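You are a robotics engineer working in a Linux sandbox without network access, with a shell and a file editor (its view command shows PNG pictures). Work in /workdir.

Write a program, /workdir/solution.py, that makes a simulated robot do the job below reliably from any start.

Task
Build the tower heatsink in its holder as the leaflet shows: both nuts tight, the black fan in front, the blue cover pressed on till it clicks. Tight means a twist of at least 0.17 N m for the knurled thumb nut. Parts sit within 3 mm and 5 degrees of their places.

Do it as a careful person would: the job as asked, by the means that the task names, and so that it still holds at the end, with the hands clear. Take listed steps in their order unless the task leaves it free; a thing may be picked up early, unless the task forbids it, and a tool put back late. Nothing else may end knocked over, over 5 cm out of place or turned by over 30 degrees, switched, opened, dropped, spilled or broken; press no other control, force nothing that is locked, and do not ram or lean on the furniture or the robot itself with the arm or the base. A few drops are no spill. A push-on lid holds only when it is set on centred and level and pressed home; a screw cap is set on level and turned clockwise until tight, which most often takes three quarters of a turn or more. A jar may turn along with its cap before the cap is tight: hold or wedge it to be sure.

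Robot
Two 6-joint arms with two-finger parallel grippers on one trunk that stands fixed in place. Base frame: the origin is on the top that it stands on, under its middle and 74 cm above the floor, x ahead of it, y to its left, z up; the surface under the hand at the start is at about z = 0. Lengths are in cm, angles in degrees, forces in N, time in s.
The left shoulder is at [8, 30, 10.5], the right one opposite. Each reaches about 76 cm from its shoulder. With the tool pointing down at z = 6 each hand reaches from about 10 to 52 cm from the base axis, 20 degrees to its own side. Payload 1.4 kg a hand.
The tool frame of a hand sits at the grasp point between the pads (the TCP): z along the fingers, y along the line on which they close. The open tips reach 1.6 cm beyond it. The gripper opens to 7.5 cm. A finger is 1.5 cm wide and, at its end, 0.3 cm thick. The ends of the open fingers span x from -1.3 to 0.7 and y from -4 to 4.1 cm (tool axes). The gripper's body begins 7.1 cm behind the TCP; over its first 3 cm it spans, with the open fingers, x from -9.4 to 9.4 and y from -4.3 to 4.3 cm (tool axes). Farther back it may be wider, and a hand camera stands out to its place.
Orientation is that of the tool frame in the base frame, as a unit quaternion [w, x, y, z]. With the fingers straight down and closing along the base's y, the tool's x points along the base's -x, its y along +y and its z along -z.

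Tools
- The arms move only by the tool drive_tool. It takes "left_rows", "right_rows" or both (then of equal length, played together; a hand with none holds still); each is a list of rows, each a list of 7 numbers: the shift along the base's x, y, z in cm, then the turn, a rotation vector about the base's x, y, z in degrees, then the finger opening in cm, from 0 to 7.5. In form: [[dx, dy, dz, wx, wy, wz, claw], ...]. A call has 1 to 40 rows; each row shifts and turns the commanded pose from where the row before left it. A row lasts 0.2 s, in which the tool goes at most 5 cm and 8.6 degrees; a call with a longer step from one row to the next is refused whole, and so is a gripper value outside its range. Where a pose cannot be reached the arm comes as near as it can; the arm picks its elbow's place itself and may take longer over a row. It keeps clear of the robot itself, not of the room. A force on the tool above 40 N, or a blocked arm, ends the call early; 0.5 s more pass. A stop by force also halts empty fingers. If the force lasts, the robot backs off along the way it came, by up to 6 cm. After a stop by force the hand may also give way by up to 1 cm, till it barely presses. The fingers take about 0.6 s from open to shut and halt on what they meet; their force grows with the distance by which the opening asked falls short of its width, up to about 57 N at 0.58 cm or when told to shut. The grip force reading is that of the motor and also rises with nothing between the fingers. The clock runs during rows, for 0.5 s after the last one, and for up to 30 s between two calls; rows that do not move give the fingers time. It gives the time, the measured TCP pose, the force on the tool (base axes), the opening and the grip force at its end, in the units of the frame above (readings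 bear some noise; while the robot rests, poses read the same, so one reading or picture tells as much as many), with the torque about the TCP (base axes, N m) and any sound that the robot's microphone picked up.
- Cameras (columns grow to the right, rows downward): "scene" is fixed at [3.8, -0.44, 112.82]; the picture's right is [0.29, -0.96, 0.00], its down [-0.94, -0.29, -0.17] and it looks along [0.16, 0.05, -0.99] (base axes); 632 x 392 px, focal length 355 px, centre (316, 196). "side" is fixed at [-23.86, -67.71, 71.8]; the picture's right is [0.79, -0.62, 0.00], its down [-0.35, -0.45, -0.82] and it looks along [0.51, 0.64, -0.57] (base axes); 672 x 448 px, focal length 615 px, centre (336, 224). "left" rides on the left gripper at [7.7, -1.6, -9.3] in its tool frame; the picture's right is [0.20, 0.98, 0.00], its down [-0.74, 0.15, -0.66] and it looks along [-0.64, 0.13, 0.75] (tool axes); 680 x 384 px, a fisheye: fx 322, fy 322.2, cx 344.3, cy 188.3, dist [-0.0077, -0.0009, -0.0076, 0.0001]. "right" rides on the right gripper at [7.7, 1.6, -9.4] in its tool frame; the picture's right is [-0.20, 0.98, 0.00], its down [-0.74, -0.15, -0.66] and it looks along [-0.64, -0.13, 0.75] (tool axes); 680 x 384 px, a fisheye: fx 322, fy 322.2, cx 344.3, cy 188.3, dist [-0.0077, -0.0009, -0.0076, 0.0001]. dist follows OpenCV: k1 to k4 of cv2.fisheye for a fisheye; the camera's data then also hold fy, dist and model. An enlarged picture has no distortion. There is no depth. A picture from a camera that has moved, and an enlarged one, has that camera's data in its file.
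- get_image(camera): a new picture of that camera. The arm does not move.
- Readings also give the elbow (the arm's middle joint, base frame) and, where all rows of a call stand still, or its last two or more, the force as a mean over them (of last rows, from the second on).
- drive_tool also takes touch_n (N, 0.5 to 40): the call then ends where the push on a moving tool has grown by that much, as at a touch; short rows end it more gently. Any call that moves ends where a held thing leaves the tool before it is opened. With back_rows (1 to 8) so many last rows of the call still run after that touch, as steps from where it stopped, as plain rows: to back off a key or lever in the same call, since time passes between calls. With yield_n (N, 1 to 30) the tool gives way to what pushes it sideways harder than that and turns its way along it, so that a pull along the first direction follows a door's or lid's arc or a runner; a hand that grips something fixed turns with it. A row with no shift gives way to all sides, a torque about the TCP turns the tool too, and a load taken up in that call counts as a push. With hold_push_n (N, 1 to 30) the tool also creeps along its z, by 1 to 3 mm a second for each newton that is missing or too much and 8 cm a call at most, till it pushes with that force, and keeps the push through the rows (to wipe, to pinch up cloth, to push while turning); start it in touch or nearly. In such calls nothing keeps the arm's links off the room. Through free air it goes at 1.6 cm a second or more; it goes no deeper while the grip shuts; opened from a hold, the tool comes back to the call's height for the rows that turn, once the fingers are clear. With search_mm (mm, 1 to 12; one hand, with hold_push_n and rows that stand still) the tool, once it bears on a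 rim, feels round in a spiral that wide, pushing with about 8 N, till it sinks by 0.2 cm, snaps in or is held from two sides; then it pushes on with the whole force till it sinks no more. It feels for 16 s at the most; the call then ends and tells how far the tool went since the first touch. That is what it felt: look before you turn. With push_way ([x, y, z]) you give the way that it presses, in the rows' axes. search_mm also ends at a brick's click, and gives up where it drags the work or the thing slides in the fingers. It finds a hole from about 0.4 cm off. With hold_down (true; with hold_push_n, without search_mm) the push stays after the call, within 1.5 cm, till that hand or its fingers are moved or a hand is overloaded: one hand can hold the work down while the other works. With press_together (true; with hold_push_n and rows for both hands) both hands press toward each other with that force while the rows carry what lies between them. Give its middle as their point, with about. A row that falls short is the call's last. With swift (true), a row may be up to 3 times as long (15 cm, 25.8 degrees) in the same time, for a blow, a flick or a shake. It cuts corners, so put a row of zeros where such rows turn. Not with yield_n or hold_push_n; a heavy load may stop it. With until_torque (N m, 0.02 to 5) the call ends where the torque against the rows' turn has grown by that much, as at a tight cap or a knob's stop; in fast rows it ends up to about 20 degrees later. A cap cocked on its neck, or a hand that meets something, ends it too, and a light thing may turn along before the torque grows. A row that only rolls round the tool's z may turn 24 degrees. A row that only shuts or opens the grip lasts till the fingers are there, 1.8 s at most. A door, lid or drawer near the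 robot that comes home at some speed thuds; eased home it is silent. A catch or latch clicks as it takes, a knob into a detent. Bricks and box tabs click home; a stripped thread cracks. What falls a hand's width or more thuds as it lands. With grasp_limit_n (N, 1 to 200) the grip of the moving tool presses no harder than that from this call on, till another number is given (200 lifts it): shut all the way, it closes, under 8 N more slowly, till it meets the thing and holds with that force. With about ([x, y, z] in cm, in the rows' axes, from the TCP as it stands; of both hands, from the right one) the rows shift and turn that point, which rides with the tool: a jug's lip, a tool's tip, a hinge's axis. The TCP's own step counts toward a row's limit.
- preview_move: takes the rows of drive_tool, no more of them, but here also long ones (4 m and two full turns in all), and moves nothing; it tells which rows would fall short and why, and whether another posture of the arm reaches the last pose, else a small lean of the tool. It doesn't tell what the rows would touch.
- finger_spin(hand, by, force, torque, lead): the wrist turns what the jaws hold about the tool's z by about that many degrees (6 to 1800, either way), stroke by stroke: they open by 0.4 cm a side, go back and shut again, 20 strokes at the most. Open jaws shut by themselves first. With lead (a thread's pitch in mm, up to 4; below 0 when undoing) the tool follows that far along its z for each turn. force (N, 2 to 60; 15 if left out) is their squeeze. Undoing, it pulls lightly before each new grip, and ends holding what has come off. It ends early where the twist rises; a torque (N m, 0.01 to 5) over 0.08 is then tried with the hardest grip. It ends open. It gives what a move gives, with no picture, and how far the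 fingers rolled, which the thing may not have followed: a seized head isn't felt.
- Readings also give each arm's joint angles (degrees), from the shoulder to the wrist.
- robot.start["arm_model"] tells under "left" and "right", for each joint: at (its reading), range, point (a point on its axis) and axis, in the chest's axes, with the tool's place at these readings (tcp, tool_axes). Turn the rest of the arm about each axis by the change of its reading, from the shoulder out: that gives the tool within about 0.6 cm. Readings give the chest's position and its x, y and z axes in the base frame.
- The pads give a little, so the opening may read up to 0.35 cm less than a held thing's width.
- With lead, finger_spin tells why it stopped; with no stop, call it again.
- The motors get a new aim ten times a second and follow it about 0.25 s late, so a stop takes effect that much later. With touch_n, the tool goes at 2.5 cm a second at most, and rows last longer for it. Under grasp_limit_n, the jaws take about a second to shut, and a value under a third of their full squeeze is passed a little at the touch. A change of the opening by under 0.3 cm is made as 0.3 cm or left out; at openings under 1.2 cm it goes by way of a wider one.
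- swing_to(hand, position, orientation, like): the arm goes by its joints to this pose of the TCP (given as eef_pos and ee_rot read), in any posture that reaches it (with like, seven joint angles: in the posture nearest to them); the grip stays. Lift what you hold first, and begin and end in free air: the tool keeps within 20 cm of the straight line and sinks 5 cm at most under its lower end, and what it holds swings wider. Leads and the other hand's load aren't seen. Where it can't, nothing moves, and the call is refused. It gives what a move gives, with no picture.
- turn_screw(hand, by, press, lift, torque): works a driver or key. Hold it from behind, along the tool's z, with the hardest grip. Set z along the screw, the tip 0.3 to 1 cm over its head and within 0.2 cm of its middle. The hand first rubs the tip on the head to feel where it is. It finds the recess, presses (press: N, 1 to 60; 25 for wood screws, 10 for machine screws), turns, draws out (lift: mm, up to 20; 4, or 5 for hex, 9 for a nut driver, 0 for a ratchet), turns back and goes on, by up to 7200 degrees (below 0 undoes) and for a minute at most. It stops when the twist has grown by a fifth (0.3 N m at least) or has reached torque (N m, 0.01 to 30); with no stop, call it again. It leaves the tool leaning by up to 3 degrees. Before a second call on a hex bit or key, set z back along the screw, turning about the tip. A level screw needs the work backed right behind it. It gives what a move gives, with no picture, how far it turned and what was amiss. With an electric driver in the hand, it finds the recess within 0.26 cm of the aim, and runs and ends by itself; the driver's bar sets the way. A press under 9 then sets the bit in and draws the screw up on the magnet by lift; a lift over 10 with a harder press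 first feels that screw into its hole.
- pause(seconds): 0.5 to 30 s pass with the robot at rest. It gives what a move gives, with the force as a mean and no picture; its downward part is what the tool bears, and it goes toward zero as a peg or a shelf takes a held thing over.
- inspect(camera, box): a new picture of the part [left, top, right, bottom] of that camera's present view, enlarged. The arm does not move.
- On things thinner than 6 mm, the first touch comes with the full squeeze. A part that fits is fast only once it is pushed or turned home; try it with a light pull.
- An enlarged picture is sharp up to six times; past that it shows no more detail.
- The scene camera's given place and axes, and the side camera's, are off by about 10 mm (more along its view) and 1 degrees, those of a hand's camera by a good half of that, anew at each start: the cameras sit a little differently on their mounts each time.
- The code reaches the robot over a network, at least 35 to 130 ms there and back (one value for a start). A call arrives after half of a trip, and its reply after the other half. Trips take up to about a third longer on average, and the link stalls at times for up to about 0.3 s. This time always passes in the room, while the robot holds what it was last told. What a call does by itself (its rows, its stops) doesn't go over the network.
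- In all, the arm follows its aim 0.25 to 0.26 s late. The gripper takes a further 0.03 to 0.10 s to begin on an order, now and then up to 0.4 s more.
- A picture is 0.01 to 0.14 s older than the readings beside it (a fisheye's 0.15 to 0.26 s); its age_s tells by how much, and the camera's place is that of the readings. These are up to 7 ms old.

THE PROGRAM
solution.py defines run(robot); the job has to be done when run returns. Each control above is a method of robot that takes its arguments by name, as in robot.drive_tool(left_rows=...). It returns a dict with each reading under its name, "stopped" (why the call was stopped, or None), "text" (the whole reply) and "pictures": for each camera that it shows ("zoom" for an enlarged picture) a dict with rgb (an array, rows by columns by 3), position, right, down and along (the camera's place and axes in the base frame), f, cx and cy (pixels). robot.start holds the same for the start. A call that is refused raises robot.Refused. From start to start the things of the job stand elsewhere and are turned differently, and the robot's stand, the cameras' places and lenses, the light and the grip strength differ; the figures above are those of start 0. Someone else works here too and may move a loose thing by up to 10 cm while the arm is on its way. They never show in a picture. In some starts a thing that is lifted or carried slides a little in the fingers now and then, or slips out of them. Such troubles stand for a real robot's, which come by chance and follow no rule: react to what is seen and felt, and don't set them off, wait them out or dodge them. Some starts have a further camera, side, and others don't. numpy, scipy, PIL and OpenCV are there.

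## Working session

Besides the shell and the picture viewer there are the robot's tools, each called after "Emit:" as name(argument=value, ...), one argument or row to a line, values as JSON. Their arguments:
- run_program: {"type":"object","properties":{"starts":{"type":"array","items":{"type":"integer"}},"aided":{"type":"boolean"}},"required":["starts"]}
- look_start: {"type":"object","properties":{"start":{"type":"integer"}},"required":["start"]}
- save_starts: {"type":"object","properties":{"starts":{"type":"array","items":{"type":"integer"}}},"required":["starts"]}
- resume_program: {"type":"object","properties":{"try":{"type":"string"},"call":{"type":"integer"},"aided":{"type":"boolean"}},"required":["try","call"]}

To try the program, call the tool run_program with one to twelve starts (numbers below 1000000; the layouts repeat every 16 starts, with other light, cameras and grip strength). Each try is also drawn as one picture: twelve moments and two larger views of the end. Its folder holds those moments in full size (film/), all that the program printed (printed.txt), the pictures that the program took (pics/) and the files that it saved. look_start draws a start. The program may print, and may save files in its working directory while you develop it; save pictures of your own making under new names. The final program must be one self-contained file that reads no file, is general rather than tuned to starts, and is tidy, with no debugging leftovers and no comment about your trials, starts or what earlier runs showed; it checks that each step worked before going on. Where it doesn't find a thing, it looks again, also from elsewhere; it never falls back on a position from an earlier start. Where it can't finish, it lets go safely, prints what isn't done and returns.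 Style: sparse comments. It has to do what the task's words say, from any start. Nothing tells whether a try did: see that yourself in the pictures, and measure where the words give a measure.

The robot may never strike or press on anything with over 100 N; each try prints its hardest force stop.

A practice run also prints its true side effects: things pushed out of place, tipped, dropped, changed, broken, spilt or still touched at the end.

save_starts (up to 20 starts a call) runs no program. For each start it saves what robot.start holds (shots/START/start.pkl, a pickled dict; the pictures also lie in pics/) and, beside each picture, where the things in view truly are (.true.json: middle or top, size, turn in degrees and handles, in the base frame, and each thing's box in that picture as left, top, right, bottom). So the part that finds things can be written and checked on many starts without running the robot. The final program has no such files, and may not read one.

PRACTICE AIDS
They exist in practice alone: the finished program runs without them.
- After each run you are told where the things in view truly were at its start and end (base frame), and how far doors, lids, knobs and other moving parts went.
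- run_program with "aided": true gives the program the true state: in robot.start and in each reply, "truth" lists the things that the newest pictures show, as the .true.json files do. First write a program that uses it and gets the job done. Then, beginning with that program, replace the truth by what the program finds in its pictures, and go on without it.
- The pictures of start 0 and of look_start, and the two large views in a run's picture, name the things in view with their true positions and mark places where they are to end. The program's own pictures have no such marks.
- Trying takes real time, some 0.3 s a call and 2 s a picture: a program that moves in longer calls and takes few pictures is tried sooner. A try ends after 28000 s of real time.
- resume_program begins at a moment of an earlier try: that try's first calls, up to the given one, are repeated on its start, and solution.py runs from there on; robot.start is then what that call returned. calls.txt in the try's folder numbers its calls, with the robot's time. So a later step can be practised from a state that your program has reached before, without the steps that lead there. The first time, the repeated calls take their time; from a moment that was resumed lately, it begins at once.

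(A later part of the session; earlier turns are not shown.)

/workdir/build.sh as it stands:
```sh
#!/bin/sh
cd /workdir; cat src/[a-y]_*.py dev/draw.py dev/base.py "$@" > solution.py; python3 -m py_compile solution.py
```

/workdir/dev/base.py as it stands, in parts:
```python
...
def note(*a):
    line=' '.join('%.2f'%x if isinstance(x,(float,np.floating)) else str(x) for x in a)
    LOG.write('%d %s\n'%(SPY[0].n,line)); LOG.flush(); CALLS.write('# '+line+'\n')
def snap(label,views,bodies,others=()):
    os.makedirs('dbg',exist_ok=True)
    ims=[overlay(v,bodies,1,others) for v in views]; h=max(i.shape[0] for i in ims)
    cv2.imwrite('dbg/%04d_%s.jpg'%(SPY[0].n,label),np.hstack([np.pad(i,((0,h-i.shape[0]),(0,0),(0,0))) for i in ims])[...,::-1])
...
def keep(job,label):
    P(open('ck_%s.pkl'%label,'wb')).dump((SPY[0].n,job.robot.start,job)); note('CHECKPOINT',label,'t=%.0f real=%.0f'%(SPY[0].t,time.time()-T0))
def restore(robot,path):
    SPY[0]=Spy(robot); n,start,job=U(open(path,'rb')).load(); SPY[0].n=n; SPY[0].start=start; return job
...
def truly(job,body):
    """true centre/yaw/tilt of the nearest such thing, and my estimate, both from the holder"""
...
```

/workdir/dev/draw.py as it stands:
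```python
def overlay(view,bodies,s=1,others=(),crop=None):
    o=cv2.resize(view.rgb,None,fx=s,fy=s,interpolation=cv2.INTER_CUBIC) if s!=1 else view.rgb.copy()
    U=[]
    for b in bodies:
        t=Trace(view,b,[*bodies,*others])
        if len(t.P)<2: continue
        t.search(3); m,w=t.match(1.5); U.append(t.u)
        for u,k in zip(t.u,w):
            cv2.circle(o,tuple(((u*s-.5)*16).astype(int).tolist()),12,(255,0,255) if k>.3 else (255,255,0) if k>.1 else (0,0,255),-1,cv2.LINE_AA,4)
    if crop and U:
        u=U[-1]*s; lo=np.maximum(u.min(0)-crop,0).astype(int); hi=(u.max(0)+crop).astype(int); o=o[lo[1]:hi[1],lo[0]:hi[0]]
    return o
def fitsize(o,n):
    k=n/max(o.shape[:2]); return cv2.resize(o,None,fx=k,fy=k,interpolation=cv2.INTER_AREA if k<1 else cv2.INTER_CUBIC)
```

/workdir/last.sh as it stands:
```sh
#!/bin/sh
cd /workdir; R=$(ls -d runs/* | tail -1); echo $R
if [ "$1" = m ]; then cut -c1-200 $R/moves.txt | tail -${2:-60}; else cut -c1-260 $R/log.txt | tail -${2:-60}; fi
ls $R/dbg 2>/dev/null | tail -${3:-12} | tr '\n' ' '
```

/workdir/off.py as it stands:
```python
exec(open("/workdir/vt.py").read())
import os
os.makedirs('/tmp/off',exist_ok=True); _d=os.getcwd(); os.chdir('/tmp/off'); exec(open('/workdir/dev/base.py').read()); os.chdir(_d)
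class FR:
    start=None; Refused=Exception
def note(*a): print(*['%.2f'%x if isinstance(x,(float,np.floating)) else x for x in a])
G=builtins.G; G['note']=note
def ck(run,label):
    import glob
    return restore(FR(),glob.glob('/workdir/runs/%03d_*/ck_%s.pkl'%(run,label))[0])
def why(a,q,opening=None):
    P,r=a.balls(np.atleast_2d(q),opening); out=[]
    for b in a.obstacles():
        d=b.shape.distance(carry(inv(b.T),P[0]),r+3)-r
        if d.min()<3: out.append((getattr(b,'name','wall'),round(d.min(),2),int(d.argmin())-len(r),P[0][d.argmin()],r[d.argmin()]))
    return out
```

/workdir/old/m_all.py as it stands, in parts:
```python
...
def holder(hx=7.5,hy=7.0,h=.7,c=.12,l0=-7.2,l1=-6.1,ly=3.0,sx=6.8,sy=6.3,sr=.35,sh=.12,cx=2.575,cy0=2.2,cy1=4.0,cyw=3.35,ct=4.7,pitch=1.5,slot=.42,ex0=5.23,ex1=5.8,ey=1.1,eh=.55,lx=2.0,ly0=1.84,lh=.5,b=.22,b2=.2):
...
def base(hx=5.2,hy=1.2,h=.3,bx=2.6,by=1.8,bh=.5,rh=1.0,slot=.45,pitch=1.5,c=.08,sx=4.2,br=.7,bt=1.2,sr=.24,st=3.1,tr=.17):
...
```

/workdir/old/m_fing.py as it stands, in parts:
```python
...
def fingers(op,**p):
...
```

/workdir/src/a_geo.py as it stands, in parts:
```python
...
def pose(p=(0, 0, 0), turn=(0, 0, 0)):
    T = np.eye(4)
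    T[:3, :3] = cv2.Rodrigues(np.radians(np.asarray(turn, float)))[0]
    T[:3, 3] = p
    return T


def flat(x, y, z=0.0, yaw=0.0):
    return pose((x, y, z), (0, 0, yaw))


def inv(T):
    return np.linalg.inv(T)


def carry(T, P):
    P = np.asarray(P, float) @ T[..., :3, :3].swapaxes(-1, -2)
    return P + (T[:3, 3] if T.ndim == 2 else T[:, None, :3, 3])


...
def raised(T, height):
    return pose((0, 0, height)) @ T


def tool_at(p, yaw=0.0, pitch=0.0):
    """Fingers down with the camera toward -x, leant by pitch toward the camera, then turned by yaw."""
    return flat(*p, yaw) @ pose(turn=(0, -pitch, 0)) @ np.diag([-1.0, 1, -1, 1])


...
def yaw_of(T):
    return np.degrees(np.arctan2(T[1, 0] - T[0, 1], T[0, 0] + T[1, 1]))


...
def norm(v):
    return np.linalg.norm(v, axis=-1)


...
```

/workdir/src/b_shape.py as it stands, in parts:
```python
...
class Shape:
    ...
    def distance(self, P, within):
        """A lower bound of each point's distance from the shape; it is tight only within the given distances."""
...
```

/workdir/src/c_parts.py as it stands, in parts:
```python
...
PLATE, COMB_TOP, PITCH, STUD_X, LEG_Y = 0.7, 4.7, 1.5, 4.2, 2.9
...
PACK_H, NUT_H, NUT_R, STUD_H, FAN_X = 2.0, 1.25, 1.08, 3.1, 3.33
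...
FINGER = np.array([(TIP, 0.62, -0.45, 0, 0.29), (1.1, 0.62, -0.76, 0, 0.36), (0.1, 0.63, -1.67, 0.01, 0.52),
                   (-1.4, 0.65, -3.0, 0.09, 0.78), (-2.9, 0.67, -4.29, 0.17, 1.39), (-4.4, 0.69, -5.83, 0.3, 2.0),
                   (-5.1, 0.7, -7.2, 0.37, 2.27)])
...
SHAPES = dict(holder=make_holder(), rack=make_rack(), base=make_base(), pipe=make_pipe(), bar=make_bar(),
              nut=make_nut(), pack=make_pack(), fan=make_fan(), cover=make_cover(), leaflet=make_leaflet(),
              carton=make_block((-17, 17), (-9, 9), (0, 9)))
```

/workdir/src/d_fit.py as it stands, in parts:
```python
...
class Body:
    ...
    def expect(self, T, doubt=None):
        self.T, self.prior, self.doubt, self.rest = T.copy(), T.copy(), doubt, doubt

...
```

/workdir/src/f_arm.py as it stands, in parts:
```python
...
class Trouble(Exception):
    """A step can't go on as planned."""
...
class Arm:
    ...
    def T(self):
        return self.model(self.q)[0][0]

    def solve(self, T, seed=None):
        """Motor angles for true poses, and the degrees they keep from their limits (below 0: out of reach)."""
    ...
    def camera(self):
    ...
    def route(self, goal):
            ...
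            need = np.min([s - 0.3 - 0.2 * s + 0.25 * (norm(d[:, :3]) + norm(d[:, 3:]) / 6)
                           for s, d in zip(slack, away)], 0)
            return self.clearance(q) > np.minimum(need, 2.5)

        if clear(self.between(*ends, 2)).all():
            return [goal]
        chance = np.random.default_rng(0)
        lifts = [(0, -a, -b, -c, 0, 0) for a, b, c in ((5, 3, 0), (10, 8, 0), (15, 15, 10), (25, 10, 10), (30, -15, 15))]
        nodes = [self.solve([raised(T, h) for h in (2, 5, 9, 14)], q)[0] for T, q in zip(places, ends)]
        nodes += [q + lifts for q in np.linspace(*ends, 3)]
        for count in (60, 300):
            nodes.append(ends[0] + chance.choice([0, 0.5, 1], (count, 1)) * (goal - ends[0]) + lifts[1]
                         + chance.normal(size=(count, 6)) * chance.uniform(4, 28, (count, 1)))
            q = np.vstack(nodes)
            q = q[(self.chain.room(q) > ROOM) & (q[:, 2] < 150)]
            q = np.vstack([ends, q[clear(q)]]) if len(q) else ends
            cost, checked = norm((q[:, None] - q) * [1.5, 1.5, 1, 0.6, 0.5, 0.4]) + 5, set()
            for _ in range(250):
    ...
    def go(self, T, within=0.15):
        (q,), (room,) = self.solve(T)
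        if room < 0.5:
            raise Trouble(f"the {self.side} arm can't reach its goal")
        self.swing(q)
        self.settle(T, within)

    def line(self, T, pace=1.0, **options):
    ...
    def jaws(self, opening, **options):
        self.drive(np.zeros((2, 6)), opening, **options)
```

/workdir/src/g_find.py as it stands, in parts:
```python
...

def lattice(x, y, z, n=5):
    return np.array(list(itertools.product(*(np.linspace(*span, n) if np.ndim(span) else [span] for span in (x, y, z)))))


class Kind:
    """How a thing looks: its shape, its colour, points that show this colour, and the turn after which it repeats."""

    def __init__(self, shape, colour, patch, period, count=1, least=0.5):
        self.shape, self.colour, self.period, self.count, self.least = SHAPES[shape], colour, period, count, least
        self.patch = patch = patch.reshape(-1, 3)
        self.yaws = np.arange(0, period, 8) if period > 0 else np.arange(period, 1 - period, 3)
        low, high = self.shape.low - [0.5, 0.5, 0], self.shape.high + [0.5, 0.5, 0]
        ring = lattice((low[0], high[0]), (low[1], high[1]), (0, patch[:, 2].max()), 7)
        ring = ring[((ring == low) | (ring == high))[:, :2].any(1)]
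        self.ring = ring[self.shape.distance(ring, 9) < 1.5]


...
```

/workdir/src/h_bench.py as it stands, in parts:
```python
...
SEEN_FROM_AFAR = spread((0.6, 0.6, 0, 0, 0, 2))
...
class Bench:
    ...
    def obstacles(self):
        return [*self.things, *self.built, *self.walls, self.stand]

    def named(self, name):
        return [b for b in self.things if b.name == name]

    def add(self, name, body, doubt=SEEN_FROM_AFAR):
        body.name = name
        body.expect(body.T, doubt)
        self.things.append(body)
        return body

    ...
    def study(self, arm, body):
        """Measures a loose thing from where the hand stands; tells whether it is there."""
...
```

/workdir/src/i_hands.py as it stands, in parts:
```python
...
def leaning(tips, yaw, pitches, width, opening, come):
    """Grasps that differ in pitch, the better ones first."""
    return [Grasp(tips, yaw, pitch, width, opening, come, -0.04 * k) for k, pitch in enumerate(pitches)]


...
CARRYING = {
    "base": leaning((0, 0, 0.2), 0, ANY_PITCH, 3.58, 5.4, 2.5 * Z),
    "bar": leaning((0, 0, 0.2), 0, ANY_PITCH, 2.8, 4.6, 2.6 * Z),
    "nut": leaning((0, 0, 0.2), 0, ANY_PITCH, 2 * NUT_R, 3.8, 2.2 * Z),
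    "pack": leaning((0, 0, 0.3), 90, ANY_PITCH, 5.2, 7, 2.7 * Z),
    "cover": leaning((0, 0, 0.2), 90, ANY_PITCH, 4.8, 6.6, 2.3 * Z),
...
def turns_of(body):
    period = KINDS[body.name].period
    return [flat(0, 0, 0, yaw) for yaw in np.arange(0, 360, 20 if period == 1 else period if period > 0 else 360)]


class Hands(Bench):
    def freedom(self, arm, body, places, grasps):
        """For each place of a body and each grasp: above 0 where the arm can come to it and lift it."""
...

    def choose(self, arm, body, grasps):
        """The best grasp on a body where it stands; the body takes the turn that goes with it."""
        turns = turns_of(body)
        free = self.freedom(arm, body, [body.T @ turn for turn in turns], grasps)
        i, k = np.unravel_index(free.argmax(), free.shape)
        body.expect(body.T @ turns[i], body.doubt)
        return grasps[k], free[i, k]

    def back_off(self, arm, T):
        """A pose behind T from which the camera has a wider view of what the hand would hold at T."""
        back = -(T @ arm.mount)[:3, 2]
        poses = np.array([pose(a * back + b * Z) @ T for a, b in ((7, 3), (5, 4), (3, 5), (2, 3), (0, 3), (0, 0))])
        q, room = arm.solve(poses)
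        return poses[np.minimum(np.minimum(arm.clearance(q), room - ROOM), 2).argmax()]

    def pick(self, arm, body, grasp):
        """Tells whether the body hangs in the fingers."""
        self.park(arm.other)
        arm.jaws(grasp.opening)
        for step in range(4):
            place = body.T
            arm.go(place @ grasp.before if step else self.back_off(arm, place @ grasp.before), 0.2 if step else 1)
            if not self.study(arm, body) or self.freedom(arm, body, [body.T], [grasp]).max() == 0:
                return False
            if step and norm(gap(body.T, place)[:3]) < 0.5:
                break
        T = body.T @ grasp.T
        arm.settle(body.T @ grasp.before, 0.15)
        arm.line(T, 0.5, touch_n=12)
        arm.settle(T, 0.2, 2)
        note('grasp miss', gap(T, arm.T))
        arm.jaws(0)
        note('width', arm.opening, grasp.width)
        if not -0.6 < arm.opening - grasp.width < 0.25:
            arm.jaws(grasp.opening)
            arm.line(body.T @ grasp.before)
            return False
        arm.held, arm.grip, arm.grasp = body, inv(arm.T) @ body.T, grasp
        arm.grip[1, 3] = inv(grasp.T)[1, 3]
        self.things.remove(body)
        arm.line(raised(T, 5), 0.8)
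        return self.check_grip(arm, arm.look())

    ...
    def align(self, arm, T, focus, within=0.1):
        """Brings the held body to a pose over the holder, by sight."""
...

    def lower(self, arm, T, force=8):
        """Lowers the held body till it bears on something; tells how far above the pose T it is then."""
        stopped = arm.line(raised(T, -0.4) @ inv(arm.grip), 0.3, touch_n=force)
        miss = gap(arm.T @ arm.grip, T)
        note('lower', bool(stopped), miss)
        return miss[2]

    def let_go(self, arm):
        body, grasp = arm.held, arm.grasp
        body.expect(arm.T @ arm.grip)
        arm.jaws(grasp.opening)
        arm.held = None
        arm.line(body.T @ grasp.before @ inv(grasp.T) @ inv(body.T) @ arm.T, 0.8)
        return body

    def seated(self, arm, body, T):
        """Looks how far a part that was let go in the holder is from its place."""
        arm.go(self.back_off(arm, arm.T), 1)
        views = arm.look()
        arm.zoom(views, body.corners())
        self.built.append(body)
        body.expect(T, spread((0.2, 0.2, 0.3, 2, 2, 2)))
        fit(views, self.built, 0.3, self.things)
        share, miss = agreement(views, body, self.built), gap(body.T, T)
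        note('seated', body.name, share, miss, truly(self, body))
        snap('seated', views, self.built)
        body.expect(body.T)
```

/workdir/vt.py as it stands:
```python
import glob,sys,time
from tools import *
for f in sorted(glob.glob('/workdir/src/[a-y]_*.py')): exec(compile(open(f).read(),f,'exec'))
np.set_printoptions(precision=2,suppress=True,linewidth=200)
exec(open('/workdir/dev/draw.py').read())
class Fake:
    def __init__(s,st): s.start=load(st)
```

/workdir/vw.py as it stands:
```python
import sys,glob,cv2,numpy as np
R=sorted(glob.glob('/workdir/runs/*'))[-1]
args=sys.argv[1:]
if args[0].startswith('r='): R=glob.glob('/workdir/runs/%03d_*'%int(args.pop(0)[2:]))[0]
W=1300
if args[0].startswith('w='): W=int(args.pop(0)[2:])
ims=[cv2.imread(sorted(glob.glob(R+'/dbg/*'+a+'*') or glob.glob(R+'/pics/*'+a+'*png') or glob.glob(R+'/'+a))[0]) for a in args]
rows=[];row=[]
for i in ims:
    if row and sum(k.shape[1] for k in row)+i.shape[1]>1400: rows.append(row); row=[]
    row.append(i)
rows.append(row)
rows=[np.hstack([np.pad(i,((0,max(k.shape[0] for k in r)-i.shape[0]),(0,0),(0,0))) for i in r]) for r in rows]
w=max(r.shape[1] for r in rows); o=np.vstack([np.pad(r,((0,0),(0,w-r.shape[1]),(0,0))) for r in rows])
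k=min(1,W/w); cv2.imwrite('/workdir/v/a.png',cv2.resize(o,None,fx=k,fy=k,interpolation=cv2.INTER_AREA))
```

```bash
cd /workdir && python3 - <<'E'
def sub(path, a, b, n=1):
    s=open(path).read(); assert a in s, (path,a); open(path,'w').write(s.replace(a,b,n))
f='src/i_hands.py'
s=open(f).read()
a=s.index("    def choose("); b=s.index("    def back_off(")
s=s[:a]+'''    def options(self, arm, body, grasps):
        """Ways to take a body where it stands, as (freedom, arm, grasp, pose of the body); the best first."""
        places = [body.T @ turn for turn in turns_of(body)]
        free = self.freedom(arm, body, places, grasps)
        return sorted(((free[i, k], arm, grasps[k], places[i]) for i, k in np.argwhere(free)), key=lambda o: -o[0])

    def spots(self, body):
        """Free places on the table, the handier ones first."""
        P = lattice((14, 44), (-36, 24), 0.3, 21)
        size = norm(body.shape.frame[:, :2]).max()
        room = np.min([b.shape.distance(carry(inv(b.T), P), 12) for b in self.obstacles()
                       if b not in (body, self.top)], 0) - size
        order = np.argsort(norm(P - (24, -2, 0)) - 4 * np.minimum(room, 4))
        return P[order][room[order] > 1.2] * [1, 1, 0]

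    def relay(self, body, arm, grasps):
        """Moves a body to where the arm can take it with one of the grasps."""
        ways = [o for a in self.arms for o in self.options(a, body, CARRYING[body.name])[:3]]
        spots = self.spots(body)
        for _, carrier, grasp, place in sorted(ways, key=lambda o: -o[0]):
            best = 0, None
            for some in np.array_split(spots[:96], 12):
                places = np.array([flat(*p, yaw) for p in some for yaw in range(0, 360, 30)])
                free = self.freedom(carrier, body, places, [grasp])[:, 0]
                places, free = places[free > 0], free[free > 0]
                if len(places):
                    turns = turns_of(body)[::3 if body.name == "nut" else 1]
                    then = np.max([self.freedom(arm, body, places @ turn, grasps).max(1) for turn in turns], 0)
                    merit = np.minimum(then, free + 0.2)
                    best = max(best, (merit.max(), places[merit.argmax()]), key=lambda b: b[0])
                if best[0] > 0.6:
                    break
            if best[0] > 0:
                note('relay', body.name, carrier.side, best[0], best[1][:2, 3], yaw_of(best[1]))
                if self.pick(carrier, body, grasp, place):
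                    self.set_down(carrier, best[1])
                return
        raise Trouble(f"no hand can take the {body.name}")

    def set_down(self, arm, T):
        arm.go(raised(T, 2.5) @ inv(arm.grip), 0.3)
        self.lower(arm, T, beyond=1.0)
        body = self.let_go(arm)
        self.add(body.name, body).expect(flat(*body.T[:2, 3], 0, yaw_of(body.T)), SEEN_FROM_AFAR)
        self.study(arm, body)

    def fetch(self, body, arm, grasps):
        for _ in range(6):
            ways = self.options(arm, body, grasps)
            if not ways:
                self.relay(body, arm, grasps)
            elif self.pick(arm, body, *ways[0][2:]):
                return
        raise Trouble(f"the {body.name} can't be taken")

'''+s[b:]
s=s.replace('''    def pick(self, arm, body, grasp):
        """Tells whether the body hangs in the fingers."""
''','''    def pick(self, arm, body, grasp, place):
        """Tells whether the body hangs in the fingers."""
        body.expect(place, body.doubt)
''')
s=s.replace("def lower(self, arm, T, force=8):","def lower(self, arm, T, force=8, beyond=0.4):").replace("raised(T, -0.4) @ inv(arm.grip), 0.3","raised(T, -beyond) @ inv(arm.grip), 0.3")
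s=s.replace("        body.expect(body.T)\n","        body.expect(T)\n")
open(f,'w').write(s)
f='dev/base.py'
sub(f,'''    ims=[overlay''','''    if DUMP: pickle.dump(dict(views=[(dict(v.picture,rgb=cv2.imencode('.jpg',v.rgb,[1,96,cv2.IMWRITE_JPEG_SAMPLING_FACTOR,cv2.IMWRITE_JPEG_SAMPLING_FACTOR_444])[1]),[(nm(s),T) for s,T in v.screens]) for v in views],cam=views[0].camera.T,prior=views[0].camera.prior,doubt=views[0].camera.doubt,bodies=[(nm(b.shape),b.T) for b in bodies],others=[(nm(b.shape),b.T) for b in others],truth=SPY[0].truth),open('dbg/%04d_%s.pkl'%(SPY[0].n,label),'wb'))
    ims=[overlay''')
open(f,'a').write('''DUMP=True
def nm(s): return next((k for k,v in SHAPES.items() if v is s),None) or round(2*(s.lines[:,1].max()-FINGER[-1,4]),1)
''')
E
sed -i "s/R+'\/dbg\/\*'+a+'\*'/R+'\/dbg\/*'+a+'*jpg'/" vw.py; sed -i 's/ls $R\/dbg 2>\/dev\/null |/ls $R\/dbg 2>\/dev\/null | grep jpg |/' last.sh
cat > dev/t.py <<'E'
def run(robot):
    j=restore(robot,'/workdir/runs/014_start3/ck_pipes.pkl'); a=j.right
    for b in j.built[1:]: b.expect(b.prior)
    for b,x in zip(j.built[2:],(PITCH,0,-PITCH)): b.expect(j.holder.T@flat(x,0,1.2))
    G=leaning((3.9,0,0.2),0,(0,5,-5),2.8,4.6,2.6*Z)
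    b,=j.named('bar'); j.fetch(b,a,G); note(truly(j,b))
    tg=j.holder.T@flat(0,0,2.07); focus=carry(tg,lattice((-5.5,5.5),(-2,2),(0,3),2))
    a.go(raised(tg,12.6)@inv(a.grip))
    j.align(a,raised(tg,12.6),carry(raised(tg,11),lattice((-5.5,5.5),(-3,3),(0,3),2)),.2)
    j.align(a,raised(tg,2.2),focus,.06)
    keep(j,'bar_over')
    j.lower(a,tg); j.let_go(a); a.line(raised(a.T,9)); j.seated(a,b,tg)
    keep(j,'bar')
E
./build.sh dev/t.py
```

```text
(no output)
```

Emit:
resume_program(
  try="014_start3",
  call=161,
  aided=true,
)

```text
start 3: the program crashed; ended at 307 s after 31 calls; force stops 0; side effects: tw bar is still touched; picture: runs/015_start3/film.png
truly, at the start (base frame, cm): copper base block middle [28.2, 19.4, 1.6], turned 58.0 degrees; looped heat pipe middle [40.6, 18.5, 7.0], turned -90.0 degrees; looped heat pipe middle [44.4, 18.5, 7.0], turned -90.0 degrees; looped heat pipe middle [48.4, 18.5, 7.0], turned -90.0 degrees; clamp bar middle [60.1, 26.3, 0.9], turned -110.0 degrees; fin pack middle [18.6, -14.3, 1.0], turned 95.0 degrees; fin pack middle [23.1, -40.1, 1.0], turned -98.0 degrees; fin pack middle [16.2, -1.3, 1.0], turned -49.0 degrees; fin pack middle [36.5, -43.7, 1.0], turned -40.0 degrees; slide-on fan middle [35.1, -26.2, 4.2], turned -116.0 degrees; slide-on fan middle [44.8, -31.8, 4.2], turned -128.0 degrees; knurled thumb nut middle [25.6, -1.1, 0.7], turned -63.0 degrees; knurled thumb nut middle [33.5, 6.2, 0.7], turned -114.0 degrees; top cover middle [45.5, 1.7, 0.7], turned -105.0 degrees; carton middle [48.0, 43.5, 4.5], turned 0.0 degrees; tower heatsink leaflet middle [62.2, -10.5, 13.3], turned -91.0 degrees
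truly, at the end (base frame, cm): copper base block middle [37.0, -10.5, 2.4], turned 90.0 degrees; looped heat pipe middle [38.6, -10.5, 7.6], turned -90.0 degrees; looped heat pipe middle [37.0, -10.5, 7.6], turned -90.0 degrees; looped heat pipe middle [35.4, -10.5, 7.6], turned -90.0 degrees; clamp bar middle [22.7, 11.5, 5.5], turned -89.0 degrees; fin pack middle [18.6, -14.3, 1.0], turned 95.0 degrees; fin pack middle [23.1, -40.1, 1.0], turned -98.0 degrees; fin pack middle [16.2, -1.3, 1.0], turned -49.0 degrees; fin pack middle [36.5, -43.7, 1.0], turned -40.0 degrees; slide-on fan middle [35.1, -26.2, 4.2], turned -116.0 degrees; slide-on fan middle [44.8, -31.8, 4.2], turned -128.0 degrees; knurled thumb nut middle [25.6, -1.1, 0.7], turned -63.0 degrees; knurled thumb nut middle [33.5, 6.2, 0.7], turned -114.0 degrees; top cover middle [45.5, 1.7, 0.7], turned -105.0 degrees; carton middle [48.0, 43.5, 4.5], turned 0.0 degrees
Traceback (most recent call last):
  File "solution.py", line 1525, in run
    a.go(raised(tg,12.6)@inv(a.grip))
    ~~~~^^^^^^^^^^^^^^^^^^^^^^^^^^^^^
  File "solution.py", line 894, in go
    raise Trouble(f"the {self.side} arm can't reach its goal")
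<run_path>.Trouble: the right arm can't reach its goal
```

```bash
cd /workdir && ./last.sh l 70; tail -3 runs/015*/calls.txt; head -3 runs/015*/calls.txt
```

```text
runs/015_start3
161 relay bar left 1.00 [23. 12.] 0.00
164 study bar 1.60 0.73 [-0.14 -0.21 -0.    0.    0.   -0.11]
168 study bar 1.60 0.84 [ 0.12  0.06 -0.    0.    0.   -0.01]
171 grasp miss [-0.11 -0.03 -0.18 -0.17 -0.35 -0.19]
172 width 2.69 2.80
174 grip bar 0.60 [-0.02  0.02  0.13 -0.36  0.64 -0.03] [0.07 0.04 0.05 0.86 0.66 0.52]
176 lower True [-0.1   0.01 -0.04  0.12  0.8  -0.26]
179 study bar 1.60 0.77 [ 0.07  0.05  0.    0.   -0.    0.13]
183 study bar 1.60 0.78 [0.04 0.17 0.   0.   0.   0.72]
186 study bar 1.60 0.78 [-0.18  0.06  0.    0.    0.   -0.15]
189 grasp miss [-0.1   0.02 -0.16 -0.03 -0.23  0.18]
190 width 2.70 2.80
192 grip bar 0.56 [-0.02 -0.02 -0.07  0.36 -0.53  0.03] [0.05 0.03 0.08 1.32 0.9  0.46]
192 TRUE [-14.3  22.    5.5] yaw -89.0 tilt 1 | mine [-14.14  22.07   5.6 ] -89.1 0.6
0164_study.jpg 0168_study.jpg 0174_grip.jpg 0179_study.jpg 0183_study.jpg 0186_study.jpg 0192_grip.jpg 190 304.8 s drive_tool
191 307.2 s drive_tool
192 307.3 s get_image
1 1.6 s drive_tool
2 5.2 s drive_tool
3 6.9 s drive_tool
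```

```bash
cd /workdir && cat > d6.py <<'E'
exec(open('off.py').read())
j=ck(14,'pipes'); a=j.right; a.errors[:]=0
for H in ((37,-10.5),(32,-5.5)):
  print(H)
  for pitch in (-5,0,5,10,15,20,25):
    zs=np.arange(3,24,1.5); q,r=a.solve([tool_at((H[0]+3.9,H[1],z),0,pitch) for z in zs]); print(pitch,np.round(r).astype(int))
print(zs, a.chain.range)
E
python3 d6.py
```

```text
(37, -10.5)
-5 [ 13  10   7   3  -1  -5 -10 -16 -99 -99 -99 -99 -99 -99]
0 [ 20  17  14  11   7   3  -1  -6 -11 -20 -99 -99 -99 -99]
5 [ 27  24  21  17  14  10   7   3  -2  -7 -14 -99 -99 -99]
10 [ 34  31  27  24  21  17  14  10   6   2  -3 -10 -99 -99]
15 [ 40  37  34  31  27  24  20  17  13   9   5   0  -6 -14]
20 [47 44 40 37 34 30 27 24 20 16 12  8  3 -2]
25 [53 50 47 44 40 37 34 30 27 23 19 15 11  7]
(32, -5.5)
-5 [ 17  14  11   8   4   0  -4  -8 -13 -20 -99 -99 -99 -99]
0 [ 23  20  17  13  10   6   3  -1  -6 -11 -18 -99 -99 -99]
5 [ 29  26  22  19  16  12   9   5   1  -4  -9 -15 -99 -99]
10 [ 34  31  28  25  21  18  14  11   7   3  -2  -7 -13 -99]
15 [ 40  37  33  30  27  24  20  17  13   9   5   0  -5 -11]
20 [45 42 39 36 32 29 26 22 19 15 11  7  2 -3]
25 [51 48 44 41 38 34 31 28 24 20 17 13  9  4]
[ 3.   4.5  6.   7.5  9.  10.5 12.  13.5 15.  16.5 18.  19.5 21.  22.5] [[-148.  173.]
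 [ -88.  118.]
 [   2.  175.]
 [ -88.   88.]
 [   2.  178.]
 [-118.  118.]]
```

```bash
cd /workdir && python3 - <<'E'
def sub(path, a, b, n=1):
    s=open(path).read(); assert a in s, (path,a); open(path,'w').write(s.replace(a,b,n))
f='src/f_arm.py'
sub(f,'''        nodes = [self.solve([raised(T, h) for h in (2, 5, 9, 14)], q)[0] for T, q in zip(places, ends)]
''','''        shifts = [(0, 0, 2), (0, 0, 5), (0, 0, 9), (0, 0, 14), *lattice((-3, 3), (-3, 3), (0.5, 3), 3)]
        nodes = [self.solve([pose(shift) @ T for shift in shifts], q)[0] for T, q in zip(places, ends)]
''')
f='src/g_find.py'
s=open(f).read(); a=s.index("def lattice"); b=s.index("class Kind"); L=s[a:b]; open(f,'w').write(s[:a]+s[b:])
f='src/a_geo.py'
open(f,'a').write(L)
E
cat > dev/t.py <<'E'
def run(robot):
    j=restore(robot,'/workdir/runs/014_start3/ck_pipes.pkl'); a=j.right
    for b in j.built[1:]: b.expect(b.prior)
    for b,x in zip(j.built[2:],(PITCH,0,-PITCH)): b.expect(j.holder.T@flat(x,0,1.2))
    G=leaning((3.9,0,0.2),0,(0,-3),2.8,4.6,2.6*Z)
    b,=j.named('bar'); j.fetch(b,a,G); note(truly(j,b))
    tg=j.holder.T@flat(0,0,2.07); focus=carry(tg,lattice((-5.5,5.5),(-2,2),(0,3),2))
    def over(h): return tg@pose((3.9,0,h),(0,-1.5*max(h-4,0),0))@pose((-3.9,0,0))
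    a.go(over(15.3)@inv(a.grip))
    j.align(a,over(15.3),carry(raised(tg,10),lattice((-5.5,5.5),(-3,3),(0,3),2)),.25)
    a.line(over(4)@inv(a.grip),touch_n=12)
    j.align(a,raised(tg,2.2),focus,.06)
    keep(j,'bar_over')
    j.lower(a,tg); j.let_go(a); j.seated(a,b,tg)
    keep(j,'bar')
    G=leaning((0,0,0.3),0,(0,-3),2*NUT_R,3.4,2.2*Z)
    b=j.named('nut')[0]; j.fetch(b,a,G); note(truly(j,b))
    tg=j.holder.T@flat(STUD_X,0,3.8,yaw_of(inv(j.holder.T)@j.holder.T)); focus=carry(tg,lattice((-1.5,1.5),(-1.5,1.5),(-1,2),2))
    a.go(raised(tg,1)@inv(a.grip))
    j.align(a,raised(tg,.5),focus,.06)
    keep(j,'nut_over')
E
./build.sh dev/t.py
```

```text
(no output)
```

Emit:
resume_program(
  try="014_start3",
  call=161,
  aided=true,
)

```text
start 3: the program ran to its end; ended at 416 s after 97 calls; force stops 0; side effects: tw nut1 is still touched; picture: runs/016_start3/film.png
truly, at the start (base frame, cm): copper base block middle [28.2, 19.4, 1.6], turned 58.0 degrees; looped heat pipe middle [40.6, 18.5, 7.0], turned -90.0 degrees; looped heat pipe middle [44.4, 18.5, 7.0], turned -90.0 degrees; looped heat pipe middle [48.4, 18.5, 7.0], turned -90.0 degrees; clamp bar middle [60.1, 26.3, 0.9], turned -110.0 degrees; fin pack middle [18.6, -14.3, 1.0], turned 95.0 degrees; fin pack middle [23.1, -40.1, 1.0], turned -98.0 degrees; fin pack middle [16.2, -1.3, 1.0], turned -49.0 degrees; fin pack middle [36.5, -43.7, 1.0], turned -40.0 degrees; slide-on fan middle [35.1, -26.2, 4.2], turned -116.0 degrees; slide-on fan middle [44.8, -31.8, 4.2], turned -128.0 degrees; knurled thumb nut middle [25.6, -1.1, 0.7], turned -63.0 degrees; knurled thumb nut middle [33.5, 6.2, 0.7], turned -114.0 degrees; top cover middle [45.5, 1.7, 0.7], turned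 -105.0 degrees; carton middle [48.0, 43.5, 4.5], turned 0.0 degrees; tower heatsink leaflet middle [62.2, -10.5, 13.3], turned -91.0 degrees
truly, at the end (base frame, cm): copper base block middle [37.0, -10.5, 2.4], turned 90.0 degrees; looped heat pipe middle [38.6, -10.5, 7.6], turned -90.0 degrees; looped heat pipe middle [37.0, -10.5, 7.6], turned -90.0 degrees; looped heat pipe middle [35.4, -10.5, 7.6], turned -90.0 degrees; clamp bar middle [36.9, -10.5, 3.1], turned 90.0 degrees; fin pack middle [18.6, -14.3, 1.0], turned 95.0 degrees; fin pack middle [23.1, -40.1, 1.0], turned -98.0 degrees; fin pack middle [16.2, -1.3, 1.0], turned -49.0 degrees; fin pack middle [36.5, -43.7, 1.0], turned -40.0 degrees; slide-on fan middle [35.1, -26.2, 4.2], turned -116.0 degrees; slide-on fan middle [44.8, -31.8, 4.2], turned -128.0 degrees; knurled thumb nut middle [25.6, -1.1, 0.7], turned -63.0 degrees; knurled thumb nut middle [41.2, -10.5, 4.9], turned 83.0 degrees; top cover middle [45.5, 1.7, 0.7], turned -105.0 degrees; tower heatsink leaflet middle [62.2, -10.5, 13.3], turned -91.0 degrees
```

```bash
cd /workdir && ./last.sh l 70 | tail -n +13
```

```text
190 width 2.70 2.80
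192 grip bar 0.52 [ 0.1   0.04 -0.05  0.25 -0.57  0.78] [0.04 0.03 0.08 1.34 0.88 0.49]
192 TRUE [-14.2  22.    5.5] yaw -90.0 tilt 1 | mine [-14.1   22.01   5.59] -89.8 0.6
196 grip bar 0.52 [ 0.    0.   -0.02 -0.1   0.39  0.08] [0.02 0.01 0.02 0.58 0.31 0.21]
196 align 0.67 [ 0.01  0.05  0.03 -0.43 -0.47  0.04] model [ 0.    0.05  0.03 -0.41 -0.45  0.07] TRUE [-0.1 -0.1 17.1] yaw 90.0 tilt 17 | mine [-0.09 -0.06 17.07] 89.9 16.5
206 grip bar 0.51 [ 0.   -0.01 -0.   -0.03 -0.06 -0.05] [0.01 0.01 0.02 0.52 0.28 0.14]
206 align 0.39 [-0.15  0.03  0.06 -0.24 -0.15  0.01] model [-0.13  0.02  0.05 -0.19 -0.11  0.02] TRUE [0.1 0.  5.1] yaw 90.0 tilt 1 | mine [ 0.14 -0.03  5.12] 90.0 0.2
213 grip bar 0.50 [ 0.   -0.   -0.    0.04 -0.03 -0.04] [0.01 0.01 0.02 0.53 0.29 0.14]
213 align 0.33 [ 0.01  0.13  0.06 -0.05 -0.05 -0.29] model [ 0.03  0.08  0.05 -0.01  0.05 -0.25] TRUE [ 0.  -0.1  5.1] yaw 90.0 tilt 1 | mine [-0.03 -0.08  5.12] -89.7 0.1
216 grip bar 0.50 [ 0.    0.    0.   -0.03 -0.01 -0.  ] [0.01 0.01 0.02 0.52 0.29 0.14]
216 align 0.33 [ 0.01  0.12  0.05 -0.09 -0.02 -0.31] model [ 0.02  0.09  0.04 -0.07  0.05 -0.28] TRUE [ 0.  -0.1  5.2] yaw 90.0 tilt 1 | mine [-0.02 -0.09  5.13] -89.7 0.1
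218 CHECKPOINT bar_over t=349 real=73
219 lower False [-0.04 -0.02 -0.04  0.12  0.06 -0.12]
224 seated bar 0.53 [-0.08 -0.03  0.15  0.26  0.67  0.06] TRUE [-0.1  0.   3.1] yaw 90.0 tilt 0 | mine [-0.07 -0.04  3.12] -89.9 0.7
224 CHECKPOINT bar t=356 real=79
227 study nut 1.60 0.82 [ 0.15 -0.08 -0.    0.    0.   -0.01]
229 study nut 1.60 0.81 [-0.08  0.09 -0.   -0.    0.    3.54]
232 grasp miss [ 0.1   0.02 -0.02  0.31 -0.27  0.03]
233 width 2.06 2.16
235 grip nut 0.66 [-0.16 -0.02  0.05 -0.05  0.6  -0.  ] [0.06 0.04 0.09 1.49 1.49 2.  ]
235 TRUE [-3.5 16.7  5.4] yaw -114.0 tilt 0 | mine [-3.47 16.82  5.28] 70.0 0.7
241 grip nut 0.44 [ 0.07  0.02 -0.11  0.14 -1.59  0.01] [0.03 0.02 0.04 0.77 0.57 2.  ]
241 align 0.43 [ 0.02  0.04 -0.04  0.11  1.59 -0.08] model [ 0.03  0.04 -0.04  0.16  1.6  -0.06] TRUE [4.2 0.  5. ] yaw 83.0 tilt 3 | mine [ 4.16 -0.04  4.96] -89.9 1.6
249 grip nut 0.44 [-0.04 -0.01  0.03  0.02 -0.52  0.  ] [0.03 0.02 0.04 0.81 0.61 2.  ]
249 align 0.42 [-0.12 -0.08 -0.08 -0.09  0.68 -0.02] model [-0.11 -0.07 -0.07 -0.04  0.68 -0.01] TRUE [4.3 0.1 5.1] yaw 83.0 tilt 2 | mine [4.3  0.07 5.  ] -90.0 0.7
254 grip nut 0.45 [ 0.04  0.01 -0.03 -0.05  0.46 -0.  ] [0.03 0.02 0.04 0.75 0.58 2.  ]
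254 align 0.40 [ 0.06 -0.07 -0.09 -0.06 -0.49 -0.  ] model [ 0.06 -0.05 -0.1  -0.02 -0.48  0.02] TRUE [4.2 0.1 5. ] yaw 83.0 tilt 1 | mine [4.15 0.05 5.02] 90.0 0.5
258 CHECKPOINT nut_over t=416 real=129
0216_align.jpg 0216_grip.jpg 0224_seated.jpg 0227_study.jpg 0229_study.jpg 0235_grip.jpg 0241_align.jpg 0241_grip.jpg 0249_align.jpg 0249_grip.jpg 0254_align.jpg 0254_grip.jpg 
```

```bash
cd /workdir && python3 - <<'E'
import cv2,numpy as np
R='runs/016_start3/dbg/'
a=[cv2.imread(R+n+'.jpg') for n in ('0216_align','0254_align','0254_grip')]
cv2.imwrite('v/a.png',np.vstack([np.hstack([a[0][:,680:],a[1][:,680:]]),np.hstack([a[0][:384,:680],a[1][:384,:680]])]))
E
```

```text
(no output)
```

View /workdir/v/a.png

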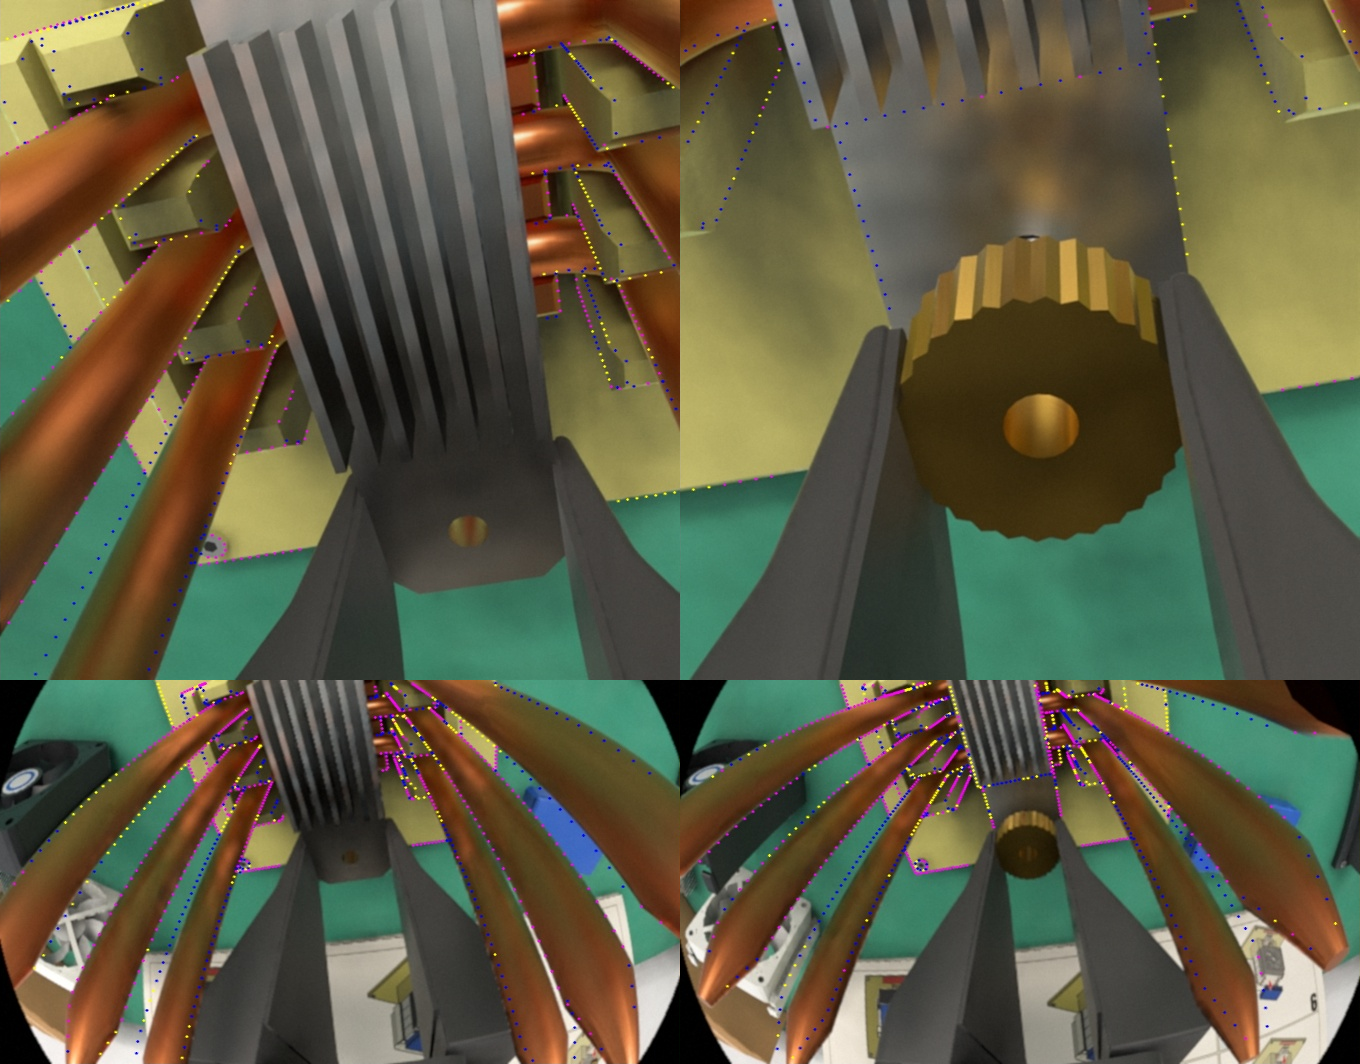

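```bash
cd /workdir && cat > dev/t.py <<'E'
def run(robot):
    j=restore(robot,'/workdir/runs/016_start3/ck_nut_over.pkl'); a=j.right; b=a.held
    tg=j.holder.T@flat(STUD_X,0,3.8)
    j.lower(a,tg,5,0.8); note(truly(j,b))
    axis=a.T@a.grip; axis=flat(*axis[:3,3]); tool=inv(axis)@a.T
    def at(yaw,dz=0): return axis@flat(0,0,dz,yaw)@tool
    a.line(at(-18,-.1)); note(truly(j,b),a.reply['text'][-200:] if 0 else '')
    for k in range(8):
        a.jaws(3.0); note('open',truly(j,b))
        a.line(at(18)); a.jaws(0)
        a.line(at(-18,-.1)); note(truly(j,b))
    a.jaws(3.0)
    keep(j,'nut_on')
E
./build.sh dev/t.py
```

```text
(no output)
```

Emit:
resume_program(
  try="016_start3",
  call=258,
  aided=true,
)

```text
start 3: the program ran to its end; ended at 496 s after 35 calls; force stops 0; side effects: none; picture: runs/017_start3/film.png
truly, at the start (base frame, cm): copper base block middle [28.2, 19.4, 1.6], turned 58.0 degrees; looped heat pipe middle [40.6, 18.5, 7.0], turned -90.0 degrees; looped heat pipe middle [44.4, 18.5, 7.0], turned -90.0 degrees; looped heat pipe middle [48.4, 18.5, 7.0], turned -90.0 degrees; clamp bar middle [60.1, 26.3, 0.9], turned -110.0 degrees; fin pack middle [18.6, -14.3, 1.0], turned 95.0 degrees; fin pack middle [23.1, -40.1, 1.0], turned -98.0 degrees; fin pack middle [16.2, -1.3, 1.0], turned -49.0 degrees; fin pack middle [36.5, -43.7, 1.0], turned -40.0 degrees; slide-on fan middle [35.1, -26.2, 4.2], turned -116.0 degrees; slide-on fan middle [44.8, -31.8, 4.2], turned -128.0 degrees; knurled thumb nut middle [25.6, -1.1, 0.7], turned -63.0 degrees; knurled thumb nut middle [33.5, 6.2, 0.7], turned -114.0 degrees; top cover middle [45.5, 1.7, 0.7], turned -105.0 degrees; carton middle [48.0, 43.5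, 4.5], turned 0.0 degrees; tower heatsink leaflet middle [62.2, -10.5, 13.3], turned -91.0 degrees
truly, at the end (base frame, cm): copper base block middle [37.0, -10.5, 2.4], turned 89.0 degrees; looped heat pipe middle [38.5, -10.5, 7.6], turned -90.0 degrees; looped heat pipe middle [37.0, -10.5, 7.6], turned -90.0 degrees; looped heat pipe middle [35.5, -10.5, 7.6], turned -90.0 degrees; clamp bar middle [37.0, -10.5, 3.1], turned 89.0 degrees; fin pack middle [18.6, -14.3, 1.0], turned 95.0 degrees; fin pack middle [23.1, -40.1, 1.0], turned -98.0 degrees; fin pack middle [16.2, -1.3, 1.0], turned -49.0 degrees; fin pack middle [36.5, -43.7, 1.0], turned -40.0 degrees; slide-on fan middle [35.1, -26.2, 4.2], turned -116.0 degrees; slide-on fan middle [44.8, -31.8, 4.2], turned -128.0 degrees; knurled thumb nut middle [25.6, -1.1, 0.7], turned -63.0 degrees; knurled thumb nut middle [41.2, -10.6, 4.1], turned 157.0 degrees; top cover middle [45.5, 1.7, 0.7], turned -105.0 degrees; tower heatsink leaflet middle [62.2, -10.5, 13.3], turned -91.0 degrees
```

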